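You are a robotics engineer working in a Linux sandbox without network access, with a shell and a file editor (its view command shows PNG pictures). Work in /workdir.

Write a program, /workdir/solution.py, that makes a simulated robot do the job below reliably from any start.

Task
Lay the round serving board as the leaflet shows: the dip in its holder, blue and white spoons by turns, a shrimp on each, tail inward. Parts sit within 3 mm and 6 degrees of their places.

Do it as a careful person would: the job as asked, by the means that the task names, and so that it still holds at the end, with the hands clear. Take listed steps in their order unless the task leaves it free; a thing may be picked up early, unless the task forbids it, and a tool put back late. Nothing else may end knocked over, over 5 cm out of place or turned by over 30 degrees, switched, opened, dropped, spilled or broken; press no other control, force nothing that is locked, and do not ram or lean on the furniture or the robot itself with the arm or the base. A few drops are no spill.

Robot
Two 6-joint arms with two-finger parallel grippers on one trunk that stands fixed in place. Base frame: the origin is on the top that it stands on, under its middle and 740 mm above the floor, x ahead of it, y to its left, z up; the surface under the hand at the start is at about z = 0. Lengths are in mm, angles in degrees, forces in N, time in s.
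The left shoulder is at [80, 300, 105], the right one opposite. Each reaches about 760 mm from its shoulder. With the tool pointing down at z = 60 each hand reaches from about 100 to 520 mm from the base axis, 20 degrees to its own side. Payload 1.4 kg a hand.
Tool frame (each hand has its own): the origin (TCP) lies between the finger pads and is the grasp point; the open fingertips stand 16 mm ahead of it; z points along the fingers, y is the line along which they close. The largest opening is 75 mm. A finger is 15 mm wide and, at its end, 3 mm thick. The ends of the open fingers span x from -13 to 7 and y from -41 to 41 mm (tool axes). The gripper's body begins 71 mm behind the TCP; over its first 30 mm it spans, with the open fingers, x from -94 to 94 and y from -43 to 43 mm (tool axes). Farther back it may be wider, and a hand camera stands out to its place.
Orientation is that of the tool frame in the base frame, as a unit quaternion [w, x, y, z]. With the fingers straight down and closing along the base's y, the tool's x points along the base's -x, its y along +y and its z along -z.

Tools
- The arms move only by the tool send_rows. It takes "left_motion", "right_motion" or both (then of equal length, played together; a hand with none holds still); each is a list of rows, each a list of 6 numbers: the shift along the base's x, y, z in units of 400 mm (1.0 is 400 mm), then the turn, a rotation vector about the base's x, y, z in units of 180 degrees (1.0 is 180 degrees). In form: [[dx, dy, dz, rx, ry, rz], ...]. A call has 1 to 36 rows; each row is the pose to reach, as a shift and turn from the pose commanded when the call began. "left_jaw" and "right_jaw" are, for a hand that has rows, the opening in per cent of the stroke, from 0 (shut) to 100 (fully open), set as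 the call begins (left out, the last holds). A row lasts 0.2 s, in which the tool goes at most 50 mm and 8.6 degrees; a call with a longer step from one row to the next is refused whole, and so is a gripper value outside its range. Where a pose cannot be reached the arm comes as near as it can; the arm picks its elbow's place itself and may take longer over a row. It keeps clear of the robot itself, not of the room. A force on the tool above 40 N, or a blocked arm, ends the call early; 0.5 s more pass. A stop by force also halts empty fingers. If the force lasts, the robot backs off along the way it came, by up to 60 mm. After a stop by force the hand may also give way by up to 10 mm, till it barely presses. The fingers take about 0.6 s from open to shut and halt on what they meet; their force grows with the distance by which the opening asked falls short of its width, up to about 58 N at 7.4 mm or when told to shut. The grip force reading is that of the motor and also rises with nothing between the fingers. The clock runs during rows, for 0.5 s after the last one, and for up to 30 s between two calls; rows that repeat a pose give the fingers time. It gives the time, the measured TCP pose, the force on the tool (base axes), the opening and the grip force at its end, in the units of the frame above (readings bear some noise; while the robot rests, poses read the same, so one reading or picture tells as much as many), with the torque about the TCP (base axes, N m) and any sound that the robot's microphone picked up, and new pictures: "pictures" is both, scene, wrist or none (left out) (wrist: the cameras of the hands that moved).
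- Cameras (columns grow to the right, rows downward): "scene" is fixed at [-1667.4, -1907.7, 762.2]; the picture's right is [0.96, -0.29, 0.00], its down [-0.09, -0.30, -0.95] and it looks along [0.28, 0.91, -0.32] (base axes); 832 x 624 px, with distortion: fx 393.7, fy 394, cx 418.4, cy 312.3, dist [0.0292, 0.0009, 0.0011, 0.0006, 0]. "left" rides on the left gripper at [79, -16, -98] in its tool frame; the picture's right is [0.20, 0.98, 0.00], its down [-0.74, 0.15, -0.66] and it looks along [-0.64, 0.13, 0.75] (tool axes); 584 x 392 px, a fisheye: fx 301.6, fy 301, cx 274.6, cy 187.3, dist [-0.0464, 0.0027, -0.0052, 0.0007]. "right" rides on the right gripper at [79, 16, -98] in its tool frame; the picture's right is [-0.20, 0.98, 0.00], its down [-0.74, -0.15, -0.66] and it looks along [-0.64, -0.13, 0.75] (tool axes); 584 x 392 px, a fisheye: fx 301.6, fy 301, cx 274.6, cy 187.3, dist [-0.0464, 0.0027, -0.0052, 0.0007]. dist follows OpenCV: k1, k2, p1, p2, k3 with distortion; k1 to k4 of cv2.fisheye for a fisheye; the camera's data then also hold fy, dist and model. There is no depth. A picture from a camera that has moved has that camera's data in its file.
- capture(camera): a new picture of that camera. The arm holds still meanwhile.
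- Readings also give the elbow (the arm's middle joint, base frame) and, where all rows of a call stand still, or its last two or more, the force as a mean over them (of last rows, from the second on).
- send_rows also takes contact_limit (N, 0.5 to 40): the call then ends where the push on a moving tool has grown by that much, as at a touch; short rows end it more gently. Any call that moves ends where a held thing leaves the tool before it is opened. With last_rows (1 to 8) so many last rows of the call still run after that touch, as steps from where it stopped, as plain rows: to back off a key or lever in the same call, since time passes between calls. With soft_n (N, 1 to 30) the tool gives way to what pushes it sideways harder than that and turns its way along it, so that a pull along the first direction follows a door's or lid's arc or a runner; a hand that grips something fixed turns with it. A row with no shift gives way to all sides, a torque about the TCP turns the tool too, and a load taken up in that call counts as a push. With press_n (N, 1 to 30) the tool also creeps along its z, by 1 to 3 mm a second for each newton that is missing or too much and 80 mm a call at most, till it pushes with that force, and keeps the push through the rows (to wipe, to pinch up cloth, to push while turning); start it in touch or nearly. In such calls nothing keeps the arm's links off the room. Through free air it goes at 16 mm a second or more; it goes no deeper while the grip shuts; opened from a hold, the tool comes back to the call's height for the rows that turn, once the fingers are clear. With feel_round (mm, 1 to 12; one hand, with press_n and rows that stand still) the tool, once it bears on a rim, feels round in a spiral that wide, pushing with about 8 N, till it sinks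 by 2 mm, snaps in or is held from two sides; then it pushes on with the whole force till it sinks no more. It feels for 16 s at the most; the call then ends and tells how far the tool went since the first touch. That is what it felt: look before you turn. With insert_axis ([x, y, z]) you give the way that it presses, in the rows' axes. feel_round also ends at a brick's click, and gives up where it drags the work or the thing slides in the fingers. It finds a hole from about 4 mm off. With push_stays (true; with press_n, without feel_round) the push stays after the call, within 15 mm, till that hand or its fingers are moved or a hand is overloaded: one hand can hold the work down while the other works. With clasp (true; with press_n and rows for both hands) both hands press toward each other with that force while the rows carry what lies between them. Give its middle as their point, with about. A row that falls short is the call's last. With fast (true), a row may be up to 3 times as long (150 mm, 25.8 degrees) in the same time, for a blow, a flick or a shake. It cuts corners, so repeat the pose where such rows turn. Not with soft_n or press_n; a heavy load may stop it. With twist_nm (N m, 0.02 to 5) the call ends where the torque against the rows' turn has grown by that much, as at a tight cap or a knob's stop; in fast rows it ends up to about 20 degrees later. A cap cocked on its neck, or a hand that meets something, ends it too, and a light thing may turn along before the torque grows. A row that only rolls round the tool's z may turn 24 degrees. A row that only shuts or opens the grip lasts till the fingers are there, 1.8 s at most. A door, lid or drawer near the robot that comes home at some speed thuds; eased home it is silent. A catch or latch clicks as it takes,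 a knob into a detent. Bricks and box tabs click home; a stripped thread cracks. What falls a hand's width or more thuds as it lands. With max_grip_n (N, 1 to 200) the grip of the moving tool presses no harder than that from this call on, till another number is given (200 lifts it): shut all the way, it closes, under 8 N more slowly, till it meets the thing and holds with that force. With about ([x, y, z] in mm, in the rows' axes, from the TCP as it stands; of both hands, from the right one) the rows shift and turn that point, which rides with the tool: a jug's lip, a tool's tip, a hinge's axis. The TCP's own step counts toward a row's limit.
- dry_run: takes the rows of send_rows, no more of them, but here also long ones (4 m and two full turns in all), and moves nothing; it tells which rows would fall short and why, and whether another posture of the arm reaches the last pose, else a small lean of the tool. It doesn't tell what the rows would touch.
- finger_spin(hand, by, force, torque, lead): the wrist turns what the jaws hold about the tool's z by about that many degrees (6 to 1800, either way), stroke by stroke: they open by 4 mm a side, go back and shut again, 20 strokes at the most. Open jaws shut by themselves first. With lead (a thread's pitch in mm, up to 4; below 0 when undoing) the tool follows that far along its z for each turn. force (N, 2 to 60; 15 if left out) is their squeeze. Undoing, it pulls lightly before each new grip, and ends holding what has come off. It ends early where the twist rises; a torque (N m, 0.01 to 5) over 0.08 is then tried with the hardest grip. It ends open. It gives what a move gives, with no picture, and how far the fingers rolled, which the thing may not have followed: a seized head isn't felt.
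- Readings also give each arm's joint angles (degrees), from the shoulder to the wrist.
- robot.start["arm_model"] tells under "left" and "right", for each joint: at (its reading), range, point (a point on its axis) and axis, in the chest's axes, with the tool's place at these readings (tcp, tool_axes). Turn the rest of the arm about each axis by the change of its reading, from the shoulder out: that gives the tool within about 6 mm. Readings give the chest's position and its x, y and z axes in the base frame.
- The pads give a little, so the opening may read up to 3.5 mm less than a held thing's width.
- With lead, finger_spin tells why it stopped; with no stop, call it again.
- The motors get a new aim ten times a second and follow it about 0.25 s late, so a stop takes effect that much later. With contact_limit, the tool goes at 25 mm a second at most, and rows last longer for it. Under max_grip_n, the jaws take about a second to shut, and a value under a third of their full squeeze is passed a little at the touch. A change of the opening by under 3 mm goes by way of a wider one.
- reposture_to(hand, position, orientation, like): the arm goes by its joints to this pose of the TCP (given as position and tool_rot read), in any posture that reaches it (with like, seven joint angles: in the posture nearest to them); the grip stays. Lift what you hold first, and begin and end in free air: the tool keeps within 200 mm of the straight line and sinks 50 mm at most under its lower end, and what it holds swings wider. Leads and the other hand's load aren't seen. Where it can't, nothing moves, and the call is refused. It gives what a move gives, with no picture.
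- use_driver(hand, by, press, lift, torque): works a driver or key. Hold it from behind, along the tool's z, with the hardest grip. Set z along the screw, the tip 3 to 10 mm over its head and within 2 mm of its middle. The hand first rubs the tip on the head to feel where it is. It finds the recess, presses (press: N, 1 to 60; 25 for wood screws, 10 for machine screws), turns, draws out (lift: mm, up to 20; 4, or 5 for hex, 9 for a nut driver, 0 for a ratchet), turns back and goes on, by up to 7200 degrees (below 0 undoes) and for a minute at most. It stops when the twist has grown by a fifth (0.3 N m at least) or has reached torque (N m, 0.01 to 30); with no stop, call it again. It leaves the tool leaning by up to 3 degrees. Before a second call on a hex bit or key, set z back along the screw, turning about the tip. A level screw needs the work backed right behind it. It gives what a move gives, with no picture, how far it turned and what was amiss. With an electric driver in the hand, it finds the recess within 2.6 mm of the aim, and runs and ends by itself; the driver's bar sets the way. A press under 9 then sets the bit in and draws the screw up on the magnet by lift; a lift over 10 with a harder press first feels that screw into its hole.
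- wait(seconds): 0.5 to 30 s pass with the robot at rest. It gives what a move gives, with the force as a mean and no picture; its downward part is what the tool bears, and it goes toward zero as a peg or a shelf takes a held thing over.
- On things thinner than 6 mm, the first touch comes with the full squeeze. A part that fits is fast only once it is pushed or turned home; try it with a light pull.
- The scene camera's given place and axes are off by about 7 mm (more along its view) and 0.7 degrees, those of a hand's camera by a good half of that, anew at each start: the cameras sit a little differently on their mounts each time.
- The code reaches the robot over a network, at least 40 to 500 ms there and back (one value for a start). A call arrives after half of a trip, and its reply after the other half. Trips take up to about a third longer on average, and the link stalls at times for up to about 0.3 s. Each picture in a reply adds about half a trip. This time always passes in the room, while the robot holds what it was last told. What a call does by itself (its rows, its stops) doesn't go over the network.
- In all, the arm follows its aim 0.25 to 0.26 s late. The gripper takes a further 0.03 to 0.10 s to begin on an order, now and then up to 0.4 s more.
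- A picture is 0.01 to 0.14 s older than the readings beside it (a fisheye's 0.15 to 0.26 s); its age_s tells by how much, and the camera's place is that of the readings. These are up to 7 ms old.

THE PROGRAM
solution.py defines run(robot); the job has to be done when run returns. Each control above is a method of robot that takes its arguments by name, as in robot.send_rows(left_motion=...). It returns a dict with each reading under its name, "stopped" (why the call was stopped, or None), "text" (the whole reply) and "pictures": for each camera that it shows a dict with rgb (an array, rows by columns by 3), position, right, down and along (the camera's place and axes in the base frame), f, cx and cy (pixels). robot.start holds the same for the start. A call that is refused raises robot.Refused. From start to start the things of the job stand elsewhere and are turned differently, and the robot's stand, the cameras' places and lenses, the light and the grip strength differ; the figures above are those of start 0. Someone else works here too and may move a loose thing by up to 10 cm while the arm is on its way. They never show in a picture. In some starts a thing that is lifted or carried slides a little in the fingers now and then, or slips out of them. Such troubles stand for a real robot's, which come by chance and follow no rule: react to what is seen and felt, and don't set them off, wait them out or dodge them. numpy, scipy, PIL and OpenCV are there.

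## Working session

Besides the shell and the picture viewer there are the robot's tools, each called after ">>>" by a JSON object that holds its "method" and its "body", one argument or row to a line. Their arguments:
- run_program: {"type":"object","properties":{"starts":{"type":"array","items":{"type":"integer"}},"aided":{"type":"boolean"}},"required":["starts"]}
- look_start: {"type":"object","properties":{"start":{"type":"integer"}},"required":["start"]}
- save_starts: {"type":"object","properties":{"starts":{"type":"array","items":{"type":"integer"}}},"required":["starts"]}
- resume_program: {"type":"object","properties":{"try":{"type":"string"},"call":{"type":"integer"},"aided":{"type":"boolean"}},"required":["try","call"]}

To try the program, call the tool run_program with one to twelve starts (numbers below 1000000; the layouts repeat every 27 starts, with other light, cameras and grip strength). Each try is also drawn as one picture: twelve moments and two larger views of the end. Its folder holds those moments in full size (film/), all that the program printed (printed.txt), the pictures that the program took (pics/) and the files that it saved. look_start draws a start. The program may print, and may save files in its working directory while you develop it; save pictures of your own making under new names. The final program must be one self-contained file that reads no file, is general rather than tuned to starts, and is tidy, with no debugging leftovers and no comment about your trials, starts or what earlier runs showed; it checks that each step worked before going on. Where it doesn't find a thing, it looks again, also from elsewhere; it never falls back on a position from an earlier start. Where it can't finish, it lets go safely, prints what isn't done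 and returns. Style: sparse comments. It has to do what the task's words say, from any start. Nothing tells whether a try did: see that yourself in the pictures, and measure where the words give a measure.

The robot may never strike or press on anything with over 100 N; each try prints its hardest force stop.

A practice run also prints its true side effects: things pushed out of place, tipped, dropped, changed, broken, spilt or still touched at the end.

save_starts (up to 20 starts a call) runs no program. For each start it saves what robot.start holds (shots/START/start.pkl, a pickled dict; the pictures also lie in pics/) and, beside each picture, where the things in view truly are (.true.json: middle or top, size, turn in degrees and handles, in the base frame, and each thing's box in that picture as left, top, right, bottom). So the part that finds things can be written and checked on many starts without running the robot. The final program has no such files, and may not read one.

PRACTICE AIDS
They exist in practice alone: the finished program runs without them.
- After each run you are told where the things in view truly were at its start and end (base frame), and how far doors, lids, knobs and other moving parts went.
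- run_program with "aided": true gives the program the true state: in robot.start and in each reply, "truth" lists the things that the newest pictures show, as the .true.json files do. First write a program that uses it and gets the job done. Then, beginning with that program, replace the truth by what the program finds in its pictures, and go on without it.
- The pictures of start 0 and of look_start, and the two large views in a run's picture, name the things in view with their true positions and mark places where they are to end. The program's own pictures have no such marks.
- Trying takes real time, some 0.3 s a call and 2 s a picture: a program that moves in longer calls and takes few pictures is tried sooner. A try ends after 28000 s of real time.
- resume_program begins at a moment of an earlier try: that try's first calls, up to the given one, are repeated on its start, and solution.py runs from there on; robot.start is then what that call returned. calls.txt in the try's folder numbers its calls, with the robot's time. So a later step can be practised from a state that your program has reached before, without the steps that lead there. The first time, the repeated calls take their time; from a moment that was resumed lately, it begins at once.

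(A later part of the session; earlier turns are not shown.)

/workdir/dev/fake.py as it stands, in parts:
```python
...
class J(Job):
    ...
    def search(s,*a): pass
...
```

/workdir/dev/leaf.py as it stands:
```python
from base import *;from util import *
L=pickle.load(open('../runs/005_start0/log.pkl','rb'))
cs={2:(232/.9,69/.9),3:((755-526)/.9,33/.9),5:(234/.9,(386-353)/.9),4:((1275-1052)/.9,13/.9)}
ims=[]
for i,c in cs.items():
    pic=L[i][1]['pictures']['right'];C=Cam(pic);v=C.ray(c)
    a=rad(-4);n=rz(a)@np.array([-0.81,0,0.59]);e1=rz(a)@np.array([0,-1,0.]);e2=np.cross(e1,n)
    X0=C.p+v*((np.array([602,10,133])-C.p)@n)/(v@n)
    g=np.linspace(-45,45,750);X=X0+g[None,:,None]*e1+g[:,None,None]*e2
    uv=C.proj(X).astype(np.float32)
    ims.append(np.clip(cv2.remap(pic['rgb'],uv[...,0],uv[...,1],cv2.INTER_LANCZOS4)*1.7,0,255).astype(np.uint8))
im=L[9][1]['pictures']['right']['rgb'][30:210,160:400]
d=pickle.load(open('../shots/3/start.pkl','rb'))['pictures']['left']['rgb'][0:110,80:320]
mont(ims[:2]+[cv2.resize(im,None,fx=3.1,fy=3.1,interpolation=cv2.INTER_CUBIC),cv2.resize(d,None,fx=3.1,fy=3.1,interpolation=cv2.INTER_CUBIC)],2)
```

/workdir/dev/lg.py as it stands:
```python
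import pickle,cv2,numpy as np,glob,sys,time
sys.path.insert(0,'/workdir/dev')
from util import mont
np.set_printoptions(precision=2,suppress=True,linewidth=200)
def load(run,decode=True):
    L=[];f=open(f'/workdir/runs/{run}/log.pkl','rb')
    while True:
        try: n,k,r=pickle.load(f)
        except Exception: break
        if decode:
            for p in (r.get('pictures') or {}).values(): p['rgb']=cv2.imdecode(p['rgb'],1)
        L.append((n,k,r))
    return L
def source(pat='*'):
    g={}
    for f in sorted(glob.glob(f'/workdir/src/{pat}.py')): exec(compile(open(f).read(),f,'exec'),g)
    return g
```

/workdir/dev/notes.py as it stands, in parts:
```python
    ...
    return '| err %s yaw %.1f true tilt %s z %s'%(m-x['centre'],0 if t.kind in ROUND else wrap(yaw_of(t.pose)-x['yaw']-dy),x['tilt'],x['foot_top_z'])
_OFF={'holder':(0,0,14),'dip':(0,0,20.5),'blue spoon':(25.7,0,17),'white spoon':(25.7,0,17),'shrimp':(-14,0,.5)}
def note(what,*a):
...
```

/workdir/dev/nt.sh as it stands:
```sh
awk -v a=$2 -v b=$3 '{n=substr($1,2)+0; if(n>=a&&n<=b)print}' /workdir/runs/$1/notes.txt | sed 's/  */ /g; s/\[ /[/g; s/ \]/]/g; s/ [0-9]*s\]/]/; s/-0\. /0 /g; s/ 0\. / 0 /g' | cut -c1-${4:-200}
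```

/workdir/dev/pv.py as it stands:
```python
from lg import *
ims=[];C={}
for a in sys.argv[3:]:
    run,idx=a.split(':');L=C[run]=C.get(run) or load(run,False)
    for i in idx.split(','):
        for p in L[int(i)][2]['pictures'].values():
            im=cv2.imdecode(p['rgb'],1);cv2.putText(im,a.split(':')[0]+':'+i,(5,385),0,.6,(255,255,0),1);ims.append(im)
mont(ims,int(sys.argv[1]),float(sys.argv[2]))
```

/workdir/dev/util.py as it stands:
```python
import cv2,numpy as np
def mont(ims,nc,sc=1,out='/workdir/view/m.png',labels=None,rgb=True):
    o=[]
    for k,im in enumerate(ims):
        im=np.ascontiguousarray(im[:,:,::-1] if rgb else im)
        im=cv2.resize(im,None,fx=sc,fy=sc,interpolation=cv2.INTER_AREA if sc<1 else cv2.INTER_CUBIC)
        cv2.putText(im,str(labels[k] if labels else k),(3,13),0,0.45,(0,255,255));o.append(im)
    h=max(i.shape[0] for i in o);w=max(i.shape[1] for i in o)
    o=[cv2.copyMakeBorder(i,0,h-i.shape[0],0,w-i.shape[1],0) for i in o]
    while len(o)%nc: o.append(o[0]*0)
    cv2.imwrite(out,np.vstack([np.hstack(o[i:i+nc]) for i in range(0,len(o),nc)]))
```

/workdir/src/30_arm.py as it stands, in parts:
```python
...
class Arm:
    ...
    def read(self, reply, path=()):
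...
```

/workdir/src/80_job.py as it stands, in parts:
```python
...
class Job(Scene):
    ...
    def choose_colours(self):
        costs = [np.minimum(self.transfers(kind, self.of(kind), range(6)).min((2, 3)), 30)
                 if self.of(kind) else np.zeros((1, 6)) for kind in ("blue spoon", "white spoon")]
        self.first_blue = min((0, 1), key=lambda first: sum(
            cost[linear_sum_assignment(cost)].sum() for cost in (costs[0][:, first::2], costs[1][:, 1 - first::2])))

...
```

View /workdir/view/m.png

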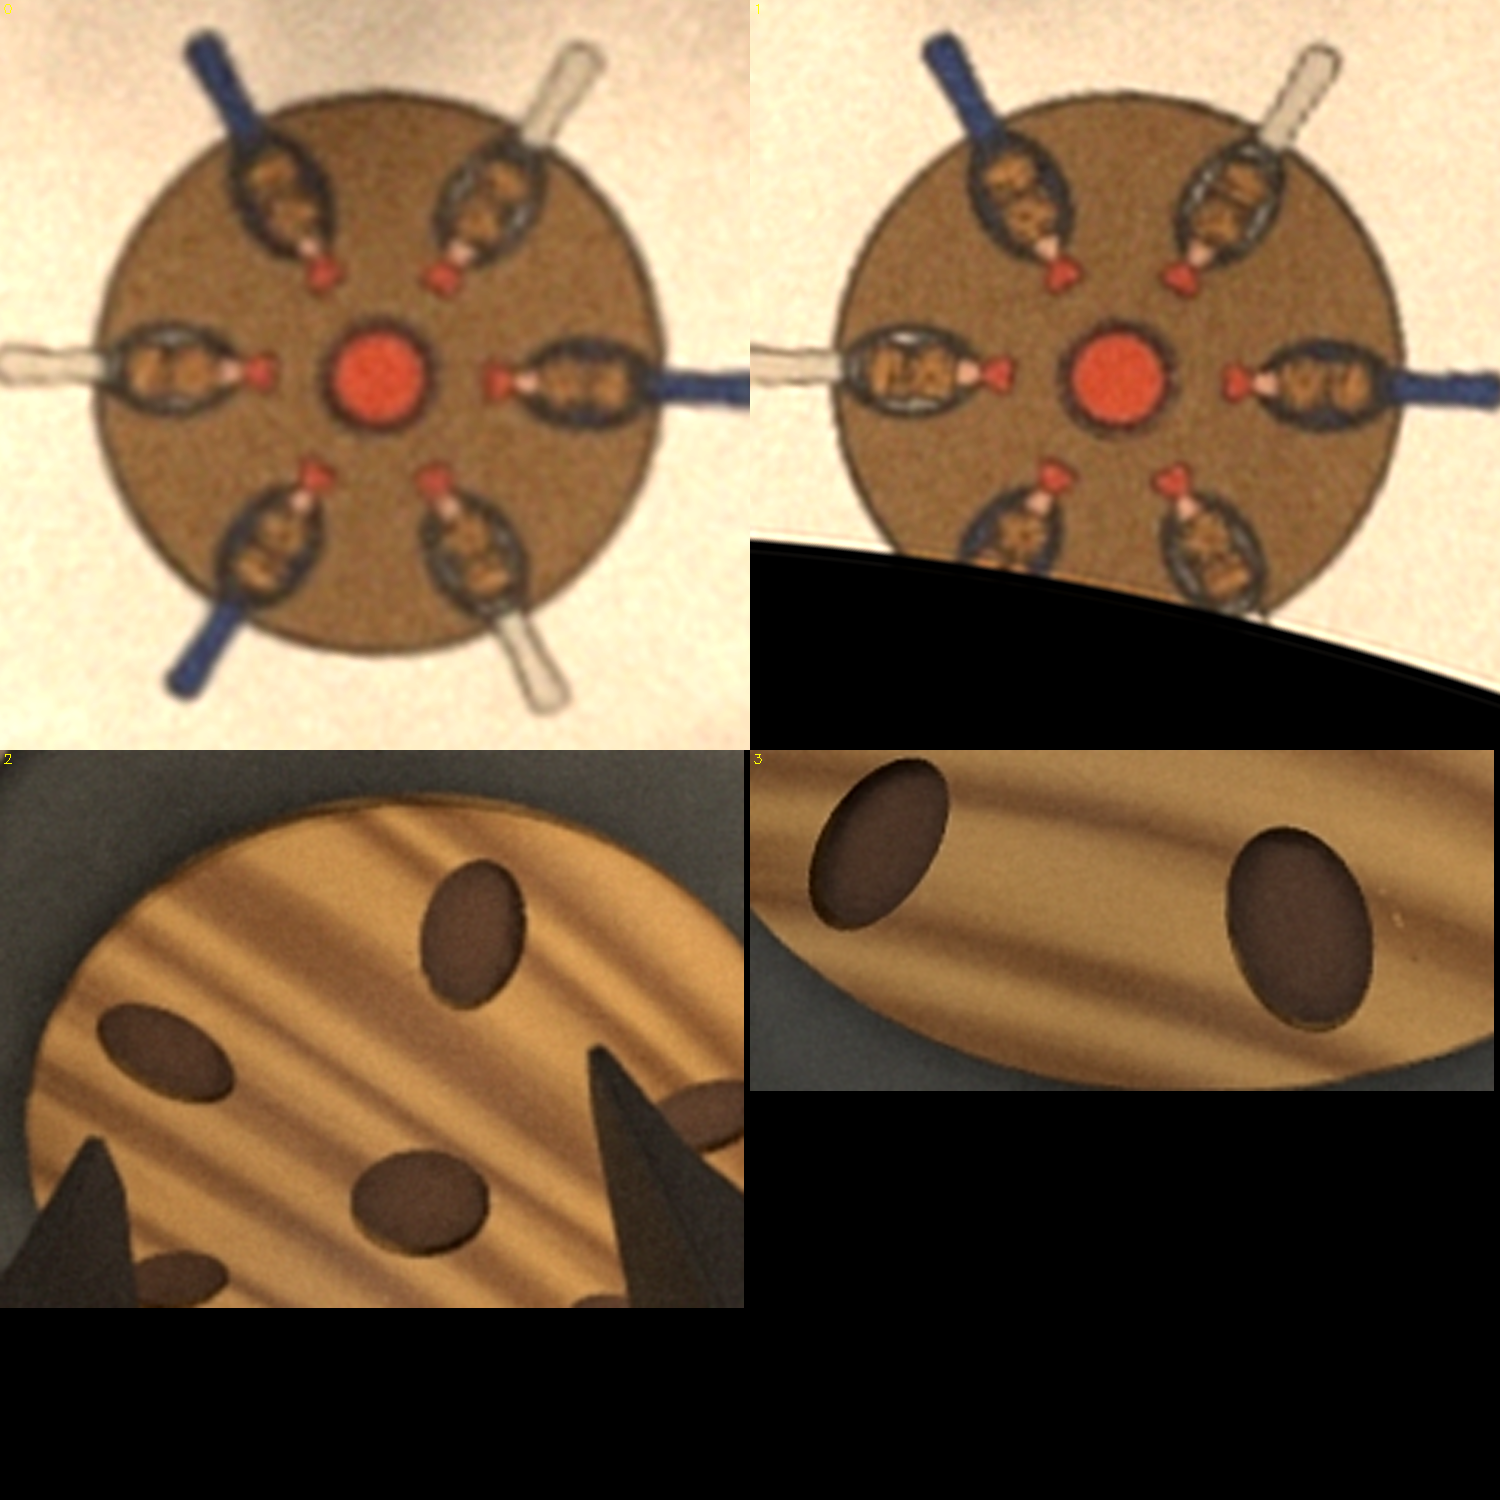

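```bash
cd /workdir/dev; cat > leaf2.py <<'E'
exec(open('leaf.py').read().split("im=L[9]")[0].replace('*1.7','*1.3').replace('-45,45,750','-54,54,900'))
from lg import source,mont
G=source('[1-4]0*')
from scipy.ndimage import map_coordinates
acc=[]
for im in ims[:3]:
    f=im.astype(float)+5;red=(np.log(f[...,0]/f[...,1])>.75)&(f[...,0]>70)
    n,lab,st,cen=cv2.connectedComponentsWithStats(red.astype(np.uint8))
    k=[i for i in range(1,n) if st[i,4]>300 and np.hypot(*(cen[i]-450))<260]
    if len(k)!=7: print('skip',len(k));continue
    c=cen[max(k,key=lambda i:st[i,4])];P=np.array([cen[i] for i in k if np.hypot(*(cen[i]-c))>5]);P=P[np.argsort(np.arctan2(*(P-c).T[::-1]))]
    a=np.radians(np.arange(6)*60);U=np.c_[np.cos(a),np.sin(a)]*57
    H=np.vstack([np.linalg.lstsq(np.c_[U,np.ones(6)],P,rcond=None)[0].T,[0,0,1]])
    ap=lambda H,X:cv2.perspectiveTransform(X.reshape(-1,1,2).astype(float),H).reshape(X.shape)
    # dark outline of the board
    A=[];B=[]
    for t in np.radians([60*s+d for s in range(6) for d in range(16,45,4)]):
        r=np.arange(122,148,.1);X=np.c_[np.cos(t)*r,np.sin(t)*r];p=ap(H,X);g=cv2.GaussianBlur(map_coordinates(f[...,0],p.T[::-1],order=1),(0,0),5).ravel()
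        if g.min()>20 and 10<g.argmin()<250: A.append(r[g.argmin()]);B.append(r[np.diff(g).argmax()])
    print('board dark line',np.mean(A).round(2),np.std(A).round(2),'outer edge',np.mean(B).round(2),'-> red centroid r',57*135/np.mean(A),57*135/np.mean(B))
    s=np.mean(A)/135
    x,y=np.meshgrid(np.arange(30,200,.125),np.arange(-30,30,.125))
    for t in a:
        X=np.stack([x*np.cos(t)-y*np.sin(t),x*np.sin(t)+y*np.cos(t)],-1)*s;p=ap(H,X).astype(np.float32);w=cv2.remap(im,p,None,cv2.INTER_LINEAR)
        if w.max(-1).min()>3: acc.append(w)
out=[]
blue=[w[240,1000,0]<110 for w in acc]
for sel in (True,False):
    m=np.clip(np.mean([w for w,b in zip(acc,blue) if b==sel],0)*1.3,0,255).astype(np.uint8)
    for kind in('shrimp','blue spoon'):
        for _,pts in G['SHAPES'][kind]:
            h=cv2.convexHull(((pts[:,:2]+(98-30,30))*8).astype(np.int32));cv2.polylines(m,[h],True,(0,255,0),1)
    out.append(m)
mont(out,1,1)
E
python leaf2.py
```

```text
skip 1
skip 6
board dark line 134.26 0.92 outer edge 137.28 -> red centroid r 57.314397294468456 56.05177674968045
```

View /workdir/view/m.png

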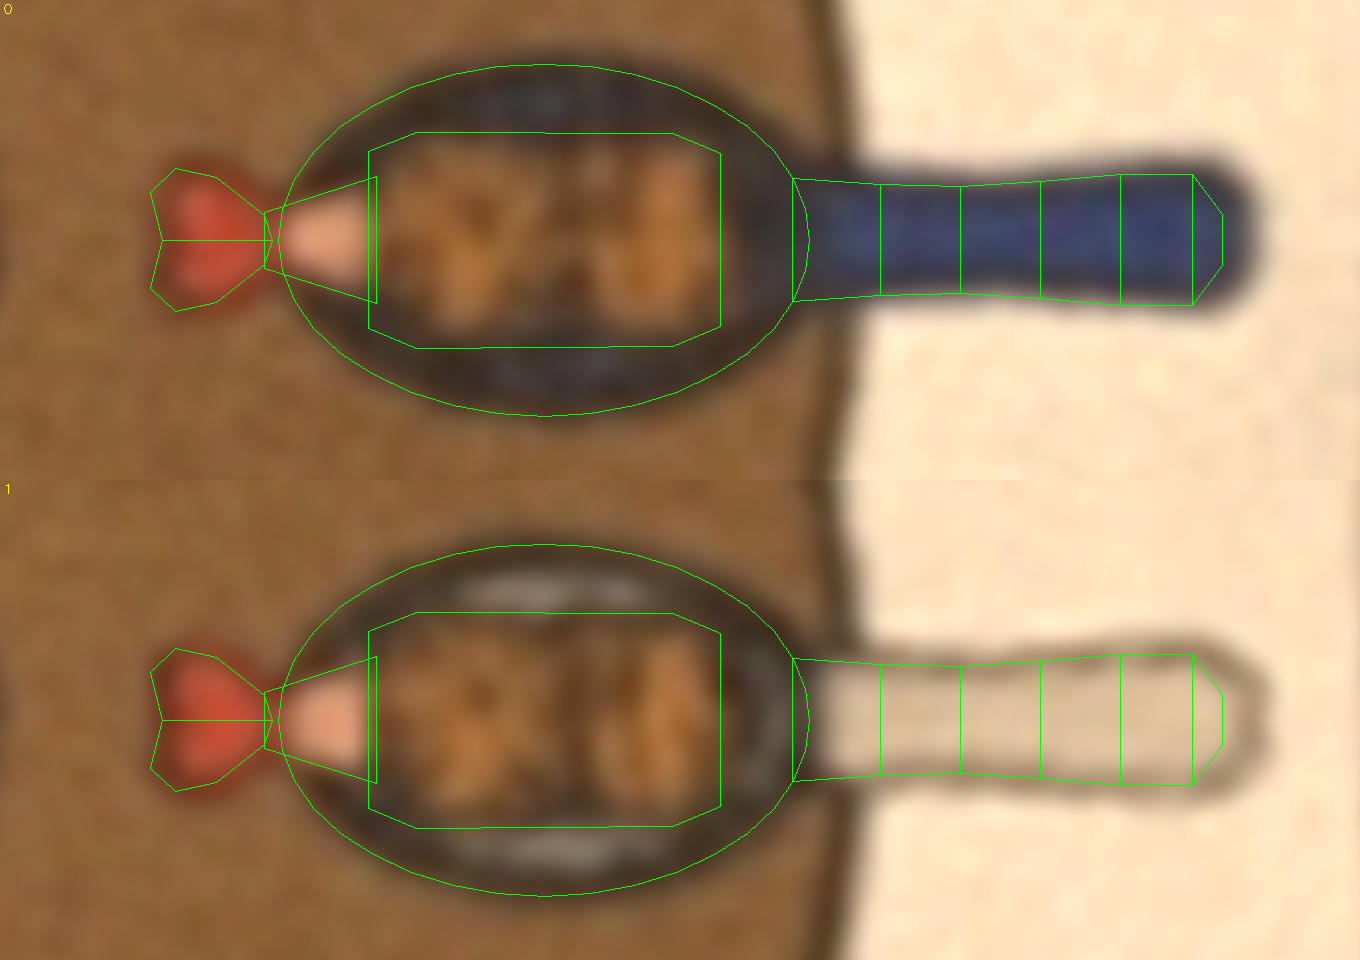

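```bash
cd /workdir/dev; cat > st.py <<'E'
"""scatter of placements: last miss before release, 'set' and first inspect"""
import sys,re,numpy as np,collections
np.set_printoptions(precision=2,suppress=True,linewidth=200)
D=collections.defaultdict(list)
arr=lambda l:[np.array(x.split(),float) for x in re.findall(r'\[([-\d. ]+)\]',l)]
for run in sys.argv[1:]:
    pend={};yaw0=None
    for l in open(run+'/notes.txt'):
        w=l.split()[2:];n=int(l[1:].split()[0])
        if w[0]=='board' and yaw0 is None: yaw0=float(l.split(']')[2].split()[0])
        if w[0]=='plan': kind=l.split('plan ')[1].split(' [')[0]
        if w[0]=='deliver': seat=w[1]
        if w[0]=='miss': last=arr(l)[0]
        if w[0]=='set':
            a=np.radians(yaw0+60*int(seat));R=np.array([[np.cos(a),np.sin(a)],[-np.sin(a),np.cos(a)]]);s=arr(l)[0]
            pend[kind,seat]=(n,R,np.r_[-R@last[:2],-last[5],-last[2]],np.r_[R@s[:2],s[5]])
        if w[0]=='inspect' and w[1]!='board':
            m=re.search(r'inspect ([a-z ]+) (\d)',l);k=(m[1],m[2]);A=arr(l)
            if k in pend and len(A)>1:
                n,R,a,b=pend.pop(k);D[k[0].split()[-1]].append((run[-7:],n,np.r_[a,b,A[0],R@A[1][:2],float(l.split(' yaw ')[1].split()[0])]))
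for k,v in D.items():
    X=np.array([x[2] for x in v]);print(k,len(X),'   last x y yaw z | set x y yaw | inspect x y yaw | err x y yaw');print(' mean',X.mean(0));print(' sd  ',X.std(0))
    for r,n,x in v:
        if np.hypot(*x[7:9])>1.9 or abs(x[9])>3: print('   ',r,n,x[:4],x[4:7],x[7:10],x[10:].round(1))
E
python st.py ../runs/021_*
```

```text
holder 8    last x y yaw z | set x y yaw | inspect x y yaw | err x y yaw
 mean [-0.3   0.46  0.    0.23 -0.13  0.13  0.   -0.11  0.01  0.    0.39  0.02  0.  ]
 sd   [0.61 0.41 0.   0.37 0.49 0.58 0.   0.44 0.65 0.   0.23 0.24 0.  ]
dip 8    last x y yaw z | set x y yaw | inspect x y yaw | err x y yaw
 mean [-0.29 -0.03  0.    0.34 -0.33 -0.23  0.   -0.31 -0.24  0.    0.07  0.18  0.  ]
 sd   [0.75 0.73 0.   0.74 0.76 0.71 0.   0.66 0.68 0.   0.46 0.28 0.  ]
spoon 45    last x y yaw z | set x y yaw | inspect x y yaw | err x y yaw
 mean [-0.22  0.02  0.01  0.53 -0.2   0.08 -0.18  0.12  0.13 -0.08  0.25 -0.03 -0.03]
 sd   [0.82 0.56 0.11 0.54 0.9  0.65 0.63 1.15 0.66 0.61 0.46 0.58 0.49]
    start25 329 [ 3.45 -1.38 -0.2   2.2 ] [ 3.01 -0.3  -2.1 ] [ 5.  -0.8 -0.8] [-0.1 -0.2  0.5]
    _start4 153 [ 0.31 -0.18 -0.1   0.5 ] [ 1.5  -0.02  0.1 ] [ 2.1 -0.1  0.2] [0.6 0.  0.2]
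shrimp 48    last x y yaw z | set x y yaw | inspect x y yaw | err x y yaw
 mean [-0.   -0.02 -0.04  0.02  0.06 -0.15 -0.14  0.3  -0.14 -0.19 -0.57 -0.09 -0.02]
 sd   [0.37 0.36 0.13 0.59 0.84 0.84 1.74 1.07 1.   1.87 0.42 0.48 0.51]
    start20 382 [ 0.31  0.08  0.1  -0.5 ] [-0.81 -0.04 -5.5 ] [ 0.2 -0.5 -5.2] [-0.6 -0.4 -0.2]
    start20 408 [ 0.02 -0.5   0.   -1.  ] [ 0.78 -1.56  2.6 ] [ 1.1 -2.   2.3] [-0.1  0.3 -0.7]
    start20 573 [-0.59 -0.38  0.    0.9 ] [ 1.05 -2.18  0.1 ] [ 1.2 -2.  -0. ] [-1.1  0.7 -0. ]
    start23 330 [-0.76 -0.25 -0.    0.2 ] [-1.46 -0.69  0.  ] [-1.5 -1.6 -0.1] [-1.3  0.6 -0.1]
    start23 380 [-0.02  0.28 -0.   -0.8 ] [ 1.5  -1.48  1.2 ] [ 2.  -1.2  1.8] [-0.5  0.9  0.8]
    start25 500 [-0.43  0.32 -0.1  -0.  ] [-1.87  0.72  0.  ] [-2.2  0.4 -0.6] [-0.3 -0.1  0.4]
    start26 597 [ 0.57  0.28 -0.2  -1.4 ] [-0.42 -1.27 -7.5 ] [-1.1 -2.  -8.8] [-0.6 -0.8 -1.8]
    start26 624 [-0.24  0.27 -0.1   0.7 ] [ 0.77  1.63 -2.1 ] [ 2.1  1.3 -2.5] [-0.4 -0.5 -0.5]
    start26 672 [-0.56  0.07  0.1   0.2 ] [ 0.92  1.74 -0.2 ] [ 0.4  2.1 -0.1] [-1.4 -0.5 -0.1]
    start26 735 [ 0.14  1.13 -0.1   0.5 ] [ 1.    1.46 -0.9 ] [ 1.8  1.7 -0.3] [ 0.3 -0.4  0.7]
    _start4 458 [-0.01  0.1  -0.   -0.5 ] [ 0.56 -1.07  2.2 ] [ 1.1 -1.8  1.3] [-0.2  0.2  0.3]
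```

```bash
cd /workdir; sed -i 's/r=84 if/r=84.5 if/' dev/ev.py; sed -i "s/'shrimp':(-14,0,.5)/'shrimp':(-13.5,0,.5)/; s/25\.7/25.5/g" dev/notes.py; sh dev/nt.sh 021_start20 356 382 170 | grep -v "locate\|gauge" | cut -c1-190; echo; sh dev/nt.sh 021_start26 568 597 170 | grep -v "locate\|gauge"; cd dev; python pv.py 3 .8 021_start20:376,378,382 021_start26:591,593,597
```

```text
[359] set 0.78 [0.7 0.1 -0.1 0 0 1.7] | err [-0.6 1.2 -0.1] yaw -0.3 true tilt 0 z [27.0, 56.0]
[359] plan shrimp [420.8 -64.2 16.7] seat 5 [2.1 inf]
[359] fetch left [0 0 -16.] [-44.3 59.8 -54.4 72.2 -11.1 43.7]
[364] miss 25 [3.1 -1.7 10.5 -1. -0.9 -0.1]
[366] miss 25 [-0.5 0.9 0.8 0.3 0.5 -0.2]
[368] miss 0 [0.5 1.4 0.2 -0.1 0.1 0.2]
[370] closed 25.7 0.77 [-1. 0.2 -1.2 -0.2 0 0.1] est-true [-1.3 -9.3 -0.6] yaw 0.4 tilt 0.2/1 z [4.0, 33.0]
[372] deliver 5 [371.2 167.9 40.5] [-22.7 12.2 17.1 44.2 -2.2 10.]
[374] board 0.2 0.88 [(0.45, 0.89)] [0.6 -1. 0.3 0.6 0 0.8] | err [-0.3 2.4 -1.] yaw -0.8 true tilt 1 z [84.0, 114.0]
[376] board 0.27 0.8 [(0.64, 0.82)] [1.1 -1.1 0.2 0.2 -0.2 0.3] | err [-0.1 1.4 -0.6] yaw 0.0 true tilt 2 z [32.0, 63.0]
[376] miss [0. 0.4 -3.9 -0.4 -0.3 -0.]
[378] board 0.26 0.77 [(0.68, 0.71)] [1.1 -1. -0.2 0.1 -0.2 0.2] | err [-0.3 1. -1.] yaw 0.1 true tilt 2 z [28.0, 58.0]
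[378] miss [-0.3 0.1 0.5 -0.6 -0.4 -0.1]
[382] set 0.92 [-0.7 0.4 0 0 0 -5.5] | err [-0.8 2. 0.] yaw -0.5 true tilt 0 z [27.0, 56.0]
[382] plan shrimp [341.9 -28.9 16.8] seat 1 [1.5 inf]
[382] fetch left [180. 0 -0.] [-45.5 48.9 -33.5 73.7 0.2 -37.7]

[569] board 0.33 0.89 [(0.66, 0.94)] [-0.7 -0.1 0.9 0.3 0.2 -0.1] | err [-1.1 -0.1 -1.7] yaw -0.4 true tilt 1 z [34.0, 64.0]
[569] miss [1.4 -0.2 -3.3 -0.3 -0.1 0.4]
[571] board 0.25 0.87 [(0.68, 0.93)] [-0.5 0.1 0.4 0.3 0.2 -0.1] | err [-0.8 -0.6 -1.4] yaw -0.3 true tilt 1 z [31.0, 61.0]
[571] miss [0.6 -0.1 -0.6 -0.3 -0.1 0.3]
[575] set 0.93 [-0.7 1. 0 0 0 -0.1] | err [-0.7 0.1 -0.] yaw -0.1 true tilt 0 z [27.0, 56.0]
[575] plan shrimp [135.5 -121.2 17.5] seat 1 [1.3 inf]
[575] fetch left [0 0 -8.] [-80.7 38.1 -17.2 57.1 4. -16.3]
[579] miss 25 [-2. -0.9 1.7 -0.3 -0.2 -0.]
[581] miss 0 [-1.9 -1.2 1. -0.1 0 0.2]
[583] miss 0 [-1.2 -0.9 0.9 0 -0.2 0.1]
[585] closed 26.1 0.81 [-0.6 0.3 0.8 0.6 -0.1 0.1] est-true [0.3 -6.4 0.8] yaw -0.0 tilt 0.3/0 z [4.0, 33.0]
[587] deliver 1 [338.1 332.6 40.5] [10.3 1.6 28.6 53.4 9.5 -69.]
[589] board 0.23 0.88 [(0.37, 0.97)] [-0.3 -0.1 -0.3 0.1 0 -0.2] | err [1.1 -0.8 -0.9] yaw 0.3 true tilt 1 z [85.0, 115.0]
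[591] board 0.33 0.85 [(0.58, 0.85)] [-0.4 -0.5 -0.2 0 0 -0.2] | err [0.5 -1. -0.6] yaw 0.7 true tilt 1 z [34.0, 63.0]
[591] miss [0.4 0.6 -3.6 0.1 -0.4 0.3]
[593] board 0.31 0.88 [(0.61, 0.9)] [-0.6 -0.1 -0.5 0.1 0 -0.2] | err [0.4 -0.7 -0.5] yaw -0.2 true tilt 1 z [28.0, 58.0]
[593] miss [0.2 -0.6 1.4 0.2 -0.7 0.2]
[597] set 0.82 [1.2 -0.6 0 0 0 -7.5] | err [0.6 -0.1 -1.1] yaw -0.5 true tilt 11 z [25.0, 59.0]
[597] plan shrimp [454. -190.8 15.] seat 4 [inf 2.3]
[597] fetch right [180. 0 -16.] [15.4 32. -4.5 55.3 -9.6 53.9]
```

View /workdir/view/m.png

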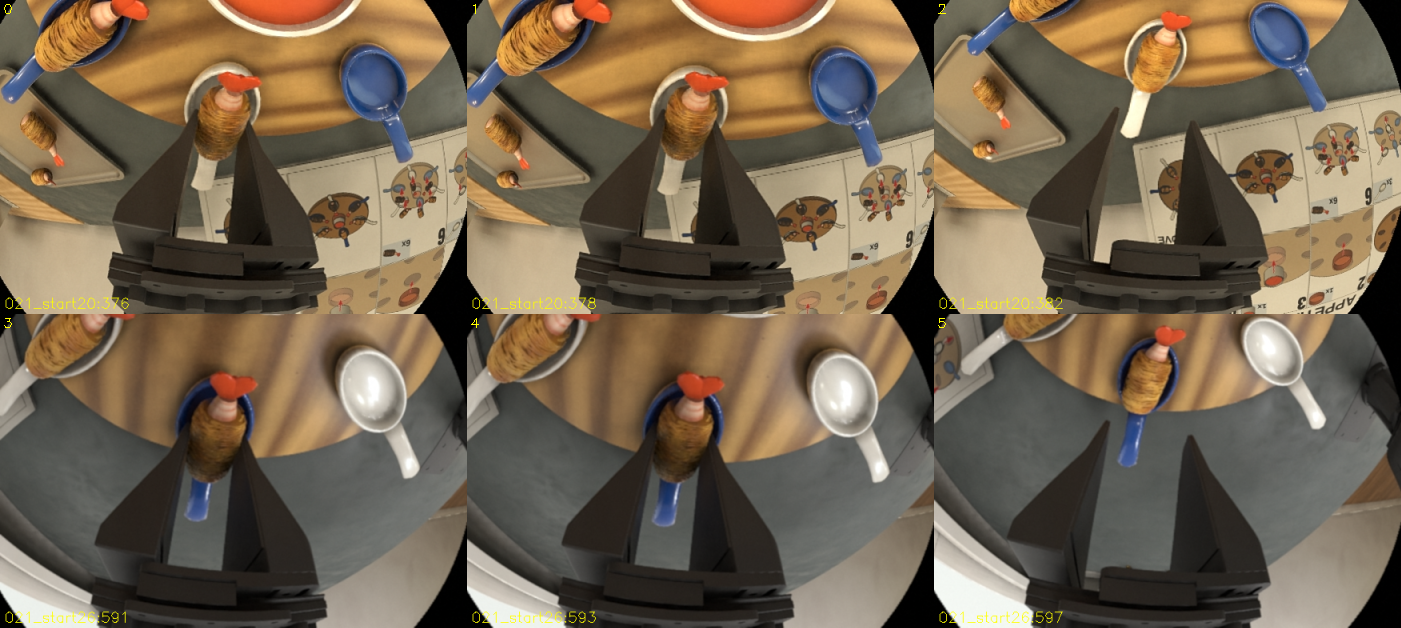

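```bash
cd /workdir/dev; cat > e2.py <<'E'
from lg import *
import re
arr=lambda l:[np.array(x.split(),float) for x in re.findall(r'\[([-\d. ]+)\]',l)]
out=[]
for run in sys.argv[1:]:
    run=run.split('/')[-1];L=load(run,False)
    for l in open(f'../runs/{run}/notes.txt'):
        w=l.split()[2:];n=int(l[1:].split()[0])
        if w[0]=='plan': kind=w[1]
        if w[0]=='fetch': grip=arr(l)[0]
        if w[0]=='closed': cl=arr(l)[0]
        if w[0]=='miss': last=arr(l)[0];m=n
        if w[0]=='deliver': P=arr(l)[0]
        if w[0]=='set' and kind=='shrimp':
            g=lambda i,k:min([t for t in L[i][2]['truth'] if k in t['name']],key=lambda t:np.hypot(*(np.array(t['centre'])-P)[:2]))
            a,b,c,d=g(m,'shrimp'),g(n,'shrimp'),g(m,'spoon'),g(n,'spoon');h=np.radians(a['yaw']);R=np.array([[np.cos(h),np.sin(h)],[-np.sin(h),np.cos(h)]])
            s='left' if 'left_motion' in L[m][1] else 'right';W=[L[i][2][s+'_gripper_width'] for i in range(m,n-1)]
            out.append((-last[2],run[-2:],n,grip.round().astype(int),'cl',cl[[0,2]],'z',a['centre'][2]-41,'| move',(R@(np.array(b['centre'])-a['centre'])[:2]).round(1),int(b['yaw']-a['yaw']),'tilt',a['tilt'],b['tilt'],'spoon',(R@(np.array(d['centre'])-c['centre'])[:2]).round(1),int(d['yaw']-c['yaw']),np.diff(W).round(1)))
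for o in sorted(out,key=lambda o:o[0]): print(*o)
E
python e2.py ../runs/021_* | sed 's/  */ /g; s/\[ /[/g; s/ \]/]/g'
```

```text
-1.4 26 597 [0 0 -8] cl [-0.6 0.8] z 2.0 | move [-2. -0.3] -7 tilt 1 11 spoon [-1.6 -3.2] -3 [5.5 11.]
-1.2 24 398 [0 0 -8] cl [1. -0.3] z 2.0 | move [-0.9 1.1] -1 tilt 2 0 spoon [0.1 2.] 0 [7. 8.9]
-1.1 24 453 [0 0 -24] cl [-0.5 -1.7] z 2.0 | move [-0.5 -0.8] 2 tilt 1 0 spoon [-0.8 0.5] 0 [7. 8.9]
-1.0 20 408 [180 0 0] cl [-0.7 -0.7] z 1.0 | move [0.2 -3.] 3 tilt 0 0 spoon [0.1 -1.] 2 [7. 9.]
-0.8 16 429 [180 0 -8] cl [-0.6 0.6] z 3.0 | move [0. 0.] 0 tilt 1 0 spoon [0. 0.] 0 [7.1 9.]
-0.8 23 380 [180 0 -8] cl [-0.1 0.1] z 2.0 | move [0.8 -2.1] 1 tilt 1 0 spoon [0.7 -0.7] 1 [7.1 8.8]
-0.5 20 382 [0 0 -16] cl [-1. -1.2] z 2.0 | move [0.3 1.4] -5 tilt 2 0 spoon [0.8 -3.1] -5 [6.9 9.]
-0.5 20 523 [180 0 8] cl [0.2 -0.6] z 1.0 | move [-1. -0.1] 2 tilt 6 0 spoon [0. 0.] 1 [6.8 9.]
-0.5 t4 458 [180 0 -8] cl [-0.3 1.] z 1.0 | move [-0.9 -2.] 1 tilt 6 0 spoon [0. 0.] 2 [6.9 9.1]
-0.4 24 481 [0 0 -40] cl [0.4 -2.2] z 2.0 | move [-0.4 0.9] -1 tilt 2 0 spoon [-0.4 0.9] 0 [7. 8.9]
-0.4 26 531 [0 0 8] cl [0.5 0.5] z 3.0 | move [0.4 0.9] -2 tilt 1 0 spoon [0.4 0.9] -1 [7. 8.9]
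-0.3 16 382 [0 0 -8] cl [0. 0.2] z 3.0 | move [-0.4 -0.9] -2 tilt 1 0 spoon [0.3 -4.5] -3 [7. 9.]
-0.3 16 407 [180 0 -16] cl [-0.8 -0.1] z 3.0 | move [1. 0.1] 1 tilt 0 0 spoon [0.8 2.1] 1 [7. 8.9]
-0.3 26 807 [180 0 8] cl [-0.8 1.9] z 3.0 | move [0. 0.] 1 tilt 17 36 spoon [-0.7 -2.1] 0 [7. 8.7]
-0.3 t4 358 [0 0 0] cl [-0.5 0.] z 2.0 | move [-0.1 2.] -1 tilt 1 0 spoon [0. 0.] -2 [7.1 9.1]
-0.2 16 454 [180 0 -8] cl [-0.7 -0.2] z 2.0 | move [0. 0.] 0 tilt 1 0 spoon [0. 0.] 0 [6.8 9.]
-0.2 23 432 [180 0 -16] cl [-1. 0.2] z 4.0 | move [-0.6 2.2] 1 tilt 0 0 spoon [0.4 2.] 1 [7. 9.2]
-0.2 24 536 [180 0 8] cl [0.2 1.6] z 4.0 | move [0.5 -0.9] 2 tilt 2 0 spoon [0.5 -0.9] 1 [6.9 8.9]
-0.2 t4 386 [0 0 -8] cl [-0.1 2.3] z 5.0 | move [-0.5 0.8] 0 tilt 1 0 spoon [0. 0.] 0 [7.1 9.1]
-0.1 20 461 [180 0 -16] cl [-0.9 -0.1] z 3.0 | move [0.5 0.9] 0 tilt 0 0 spoon [0.5 0.9] 0 [7.1 9.]
-0.1 25 401 [0 0 -8] cl [-0.8 -0.5] z 3.0 | move [0. 0.] 0 tilt 1 0 spoon [-0.5 -0.9] 0 [7. 8.9]
-0.0 20 328 [180 0 8] cl [-0.1 -0.8] z 2.0 | move [-0.3 -1.4] 1 tilt 0 0 spoon [0.5 -0.8] 0 [7.1 9.]
0.0 20 434 [0 0 0] cl [0.3 1.] z 3.0 | move [0. 0.] 0 tilt 0 0 spoon [0. 0.] 0 [7. 9.]
-0.0 25 500 [0 0 -8] cl [2.5 1.4] z 5.0 | move [0. 0.] 0 tilt 1 0 spoon [0. 0.] 0 [7. 9.1]
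-0.0 26 553 [0 0 0] cl [0.7 1.] z 2.0 | move [0. 0.] 0 tilt 2 0 spoon [0. 0.] -1 [7. 8.9]
-0.0 26 922 [180 0 8] cl [-0.4 -0.5] z 1.0 | move [-0.5 3.] 0 tilt 5 0 spoon [-1.1 0.8] -1 [7. 9.]
-0.0 t4 412 [180 0 8] cl [0.7 1.1] z 4.0 | move [-0.3 -1.4] 1 tilt 1 0 spoon [-0.3 -1.4] 0 [7.1 9.1]
0.1 26 701 [180 0 8] cl [-0.5 -0.9] z 2.0 | move [-0.4 3.] 0 tilt 10 21 spoon [0. 0.] 0 [7. 9.]
0.2 23 330 [0 0 -8] cl [2.1 2.1] z 5.0 | move [0.7 -1.9] 1 tilt 1 0 spoon [0.3 -0.9] -1 [6.6 9.3]
0.2 26 672 [180 0 -8] cl [-0.5 -4.4] z 3.0 | move [0.2 1.4] 0 tilt 4 0 spoon [0. 0.] 0 [7. 9.]
0.2 t4 434 [0 0 -8] cl [1.5 0.1] z 4.0 | move [-0.5 -0.9] -1 tilt 1 0 spoon [-0. -2.2] -1 [7.1 9.1]
0.3 16 327 [0 0 -16] cl [0.3 -0.4] z 4.0 | move [-0.6 0.8] 0 tilt 2 0 spoon [0. 0.] 0 [7. 9.]
0.3 25 541 [180 0 8] cl [-0.8 0.8] z 3.0 | move [0. 0.] -2 tilt 2 0 spoon [0. 0.] 0 [6.9 8.9]
0.4 23 401 [0 0 -16] cl [0.8 -0.4] z 5.0 | move [0. 0.] 0 tilt 0 0 spoon [0. 0.] 0 [7. 8.9]
0.5 23 304 [180 0 0] cl [0.7 0.1] z 3.0 | move [0. 0.] 0 tilt 1 0 spoon [0. 0.] 0 [7.1 8.8]
0.5 23 357 [0 0 0] cl [-0.9 -0.2] z 2.0 | move [0. 0.] 0 tilt 1 0 spoon [0. 0.] 0 [7.1 8.8]
0.5 26 735 [180 0 8] cl [1.7 -1.] z 0.0 | move [0. 0.] 0 tilt 2 0 spoon [0.2 -1.] 0 [7. 8.9]
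0.6 16 352 [0 0 -8] cl [-0. 0.9] z 4.0 | move [0.1 -1.] 1 tilt 0 0 spoon [-0.9 -1.1] 0 [6.8 9.]
0.6 25 427 [0 0 -8] cl [0. -0.] z 3.0 | move [0.1 -1.] 1 tilt 1 0 spoon [0.1 -2.] -1 [7.2 8.9]
0.6 25 472 [0 0 0] cl [-0.1 -0.7] z 3.0 | move [0. 0.] 0 tilt 1 0 spoon [0. 0.] 0 [7. 8.9]
0.6 26 575 [0 0 8] cl [0. 1.6] z 5.0 | move [0. 0.] 0 tilt 1 0 spoon [0. 0.] 0 [7. 9.]
0.7 26 624 [180 0 -16] cl [-0.2 1.3] z 4.0 | move [3.8 1.5] -2 tilt 1 0 spoon [2. 0.3] -2 [7. 9.2]
0.8 24 374 [0 0 8] cl [0.8 -0.3] z 3.0 | move [0.3 -1.4] 0 tilt 2 0 spoon [0. 0.] 0 [7. 9.1]
0.8 t4 488 [180 0 -24] cl [-1.4 4.3] z 10.0 | move [0. 0.] 2 tilt 2 0 spoon [0.5 0.9] 2 [6.9 9.1]
0.9 20 573 [0 0 -8] cl [0.9 -1.4] z 1.0 | move [0.3 -2.2] 0 tilt 7 0 spoon [0. 0.] -1 [7.1 9.]
1.0 20 359 [180 0 -8] cl [0.1 -0.5] z 3.0 | move [-0.1 1.] 2 tilt 1 0 spoon [-0.1 2.] 2 [7. 9.2]
1.0 24 425 [0 0 0] cl [-0.9 1.] z 5.0 | move [0.1 1.] 0 tilt 2 0 spoon [0. 0.] 0 [6.9 8.9]
1.1 25 450 [180 0 -16] cl [-1.9 0.8] z 6.0 | move [0. 0.] 0 tilt 1 0 spoon [0. 0.] 0 [7. 9.1]
```

```bash
cd /workdir; sh dev/nt.sh 021_start18 183 275 190 | grep -v "locate" | awk '!/gauge/ || /TAKEN/' | sed 's/\[\] \[[^]]*\]//' | cut -c1-140 | head -64; cd dev; python pv.py 3 .8 021_start18:207,209,215,233,235,249
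```

```text
[184] closed 42.8 0.78 [-1. -0.5 -0.4 0.1 -0.4 0.9] est-true [0.2 7.1 -0.1] yaw 0.5 tilt 0.2/0 z [0.0, 34.0]
[186] deliver None [92.9 474.1 0.] [89.4 -11.3 47.5 52.9 1.1 -54.9]
[190] miss [0.8 0.7 -5.7 0.2 -0.1 0.3]
[192] miss [1.1 -0.6 -1.1 0.9 -0.1 0.2]
[195] plan blue spoon [91.8 474.7 0.] seat 3 [2.3 inf]
[195] fetch left [180. 0 16.] [49.2 -17.7 57.1 51.7 17.1 83.9]
[199] miss 25 [-1.1 -0.7 0.5 0.3 0.2 -0.]
[201] miss 0 [-1. -0.6 -0.6 0.3 0.2 -0.]
[203] closed 42.8 0.92 [0.8 -0.4 -0.9 0 -0.9 0.7] est-true [5. 3.7 -1.4] yaw 0.7 tilt 0.6/0 z [0.0, 34.0]
[205] deliver 3 [161.8 266.3 17.] [-9.5 -7.9 45.8 66.8 -2.5 -11.]
[207] board 0.86 0.94  | err [0.6 0.9 -1.2] yaw 0.3 true tilt 1 z [78.0, 114.0]
[209] gauge 42.8 0.13 0.93 TAKEN [-10.3 -0.6 3. -0.5 30.7 1.4]
[209] board 0.74 0.79  | err [-0.4 0.8 -0.5] yaw 0.8 true tilt 27 z [16.0, 100.0]
[209] miss [-1.3 4.3 -13.4 0.7 -28. -2.5]
[209] TROUBLE Astray('the blue spoon has slid in the fingers')
[210] deliver None [152.1 79.8 0.] [-66.8 -8.2 44.2 37.9 4.5 -19.7]
[214] miss [-0.1 -1.3 -4.8 -0.3 -0.3 0.1]
[216] miss [-0.1 -0.6 -0.5 -0.7 -0.6 -0.1]
[219] plan blue spoon [152.2 80.4 0.] seat 3 [2.6 inf]
[219] fetch left [180. 0 16.] [-60.9 20.5 18.1 66. -4.6 -15.8]
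[223] miss 25 [0.7 0.2 -0.7 -0.3 0.1 0.1]
[225] miss 0 [0.9 -1.9 -1.6 -0.4 0 0.2]
[227] miss 0 [0.3 -0.9 -1.1 -0.2 0.1 0.1]
[229] closed 42.8 0.94 [-0.6 -0.4 -1.1 0.3 -0.4 0.8] est-true [2.9 4.2 -2.] yaw 0.9 tilt 0.5/0 z [0.0, 34.0]
[231] deliver 3 [161.8 266.3 17.] [-9.7 -7.6 45.7 67.1 -2.4 -11.3]
[233] board 0.86 0.92  | err [0.6 0.6 -2.5] yaw 0.9 true tilt 0 z [77.0, 112.0]
[235] gauge 42.8 0.56 0.96 TAKEN [-2.1 -0.2 -0.8 0.1 6.5 -0.1]
[235] board 0.72 0.7  | err [1.1 0.4 -2.9] yaw 0.1 true tilt 4 z [27.0, 69.0]
[235] miss [-5.1 3. -8.9 0.3 -5. -0.1]
[237] board 0.71 0.74  | err [1. 0.5 -3.1] yaw 0.1 true tilt 4 z [27.0, 69.0]
[237] miss [-5.2 3. -8.7 0.3 -4.8 -0.1]
[239] board 0.72 0.77  | err [0.8 1. -3.] yaw 0.3 true tilt 5 z [26.0, 69.0]
[239] miss [-5. 2.4 -7.9 0 -4.8 -0.3]
[241] board 0.72 0.78  | err [0.6 1. -3.6] yaw 0.3 true tilt 5 z [25.0, 69.0]
[241] miss [-4.8 2.4 -7.3 -0.1 -4.7 -0.3]
[243] board 0.71 0.79  | err [0.5 1.2 -3.5] yaw 0.3 true tilt 5 z [24.0, 69.0]
[243] miss [-4.8 2.4 -6.6 0 -4.2 -0.3]
[245] board 0.71 0.78  | err [0.3 1.3 -4.6] yaw 0.3 true tilt 6 z [23.0, 69.0]
[245] miss [-4.8 2.4 -5.8 0.1 -3.5 -0.2]
[247] board 0.69 0.8  | err [0.7 1.2 -4.3] yaw 0.2 true tilt 6 z [24.0, 69.0]
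[247] miss [-5.5 2.5 -6.4 0.2 -2.9 -0.2]
[249] gauge 42.8 0.8 0.96 TAKEN [-1.2 0 0.2 0.1 3.4 0.1]
[249] board 0.7 0.8  | err [0.6 1. -2.9] yaw 0.4 true tilt 6 z [23.0, 69.0]
[249] miss [-4.2 2.4 -6.4 0.1 -6.3 -0.4]
[251] board 0.69 0.8  | err [0.5 1.4 -3.5] yaw -0.7 true tilt 6 z [23.0, 69.0]
[251] miss [-4.3 2.2 -6. 0.2 -5.7 -0.3]
[253] board 0.7 0.8  | err [0.8 1.8 -4.1] yaw -0.6 true tilt 5 z [24.0, 69.0]
[253] miss [-5. 2.2 -6.9 0.4 -4.5 -0.4]
[255] board 0.7 0.78  | err [0.8 1.6 -4.2] yaw -0.7 true tilt 5 z [24.0, 69.0]
[255] miss [-5. 2.2 -6.8 0.5 -4.5 -0.3]
[257] board 0.71 0.81  | err [0.8 1.7 -3.6] yaw -0.7 true tilt 5 z [24.0, 69.0]
[257] miss [-5.3 2.2 -6.8 0.6 -3.6 -0.3]
[259] board 0.71 0.81  | err [0.8 1.7 -3.6] yaw -0.8 true tilt 5 z [24.0, 69.0]
[259] miss [-5.4 2.2 -6.8 0.7 -3.6 -0.2]
[261] board 0.71 0.79  | err [0.8 0.6 -3.8] yaw -0.8 true tilt 5 z [24.0, 69.0]
[261] miss [-5.3 2.2 -6.6 0.7 -3.5 -0.2]
[263] board 0.71 0.79  | err [1. 0.8 -4.8] yaw -0.9 true tilt 5 z [24.0, 69.0]
[263] miss [-5.8 2.2 -6.8 0.9 -2.9 -0.2]
[265] gauge 42.8 0.78 0.94 TAKEN [-1. -0.1 0 -0.1 3.4 0.5]
[265] board 0.7 0.81  | err [0.8 0.6 -3.3] yaw -0.3 true tilt 6 z [23.0, 69.0]
[265] miss [-4.5 2.2 -6. 1. -6.2 -0.7]
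[267] board 0.71 0.79  | err [1.2 1.4 -3.] yaw 0.4 true tilt 6 z [23.0, 69.0]
[267] miss [-5.2 2.7 -6.7 1.3 -5.1 -0.4]
[269] board 0.71 0.81  | err [1.2 1.3 -3.2] yaw 0.3 true tilt 6 z [23.0, 69.0]
```

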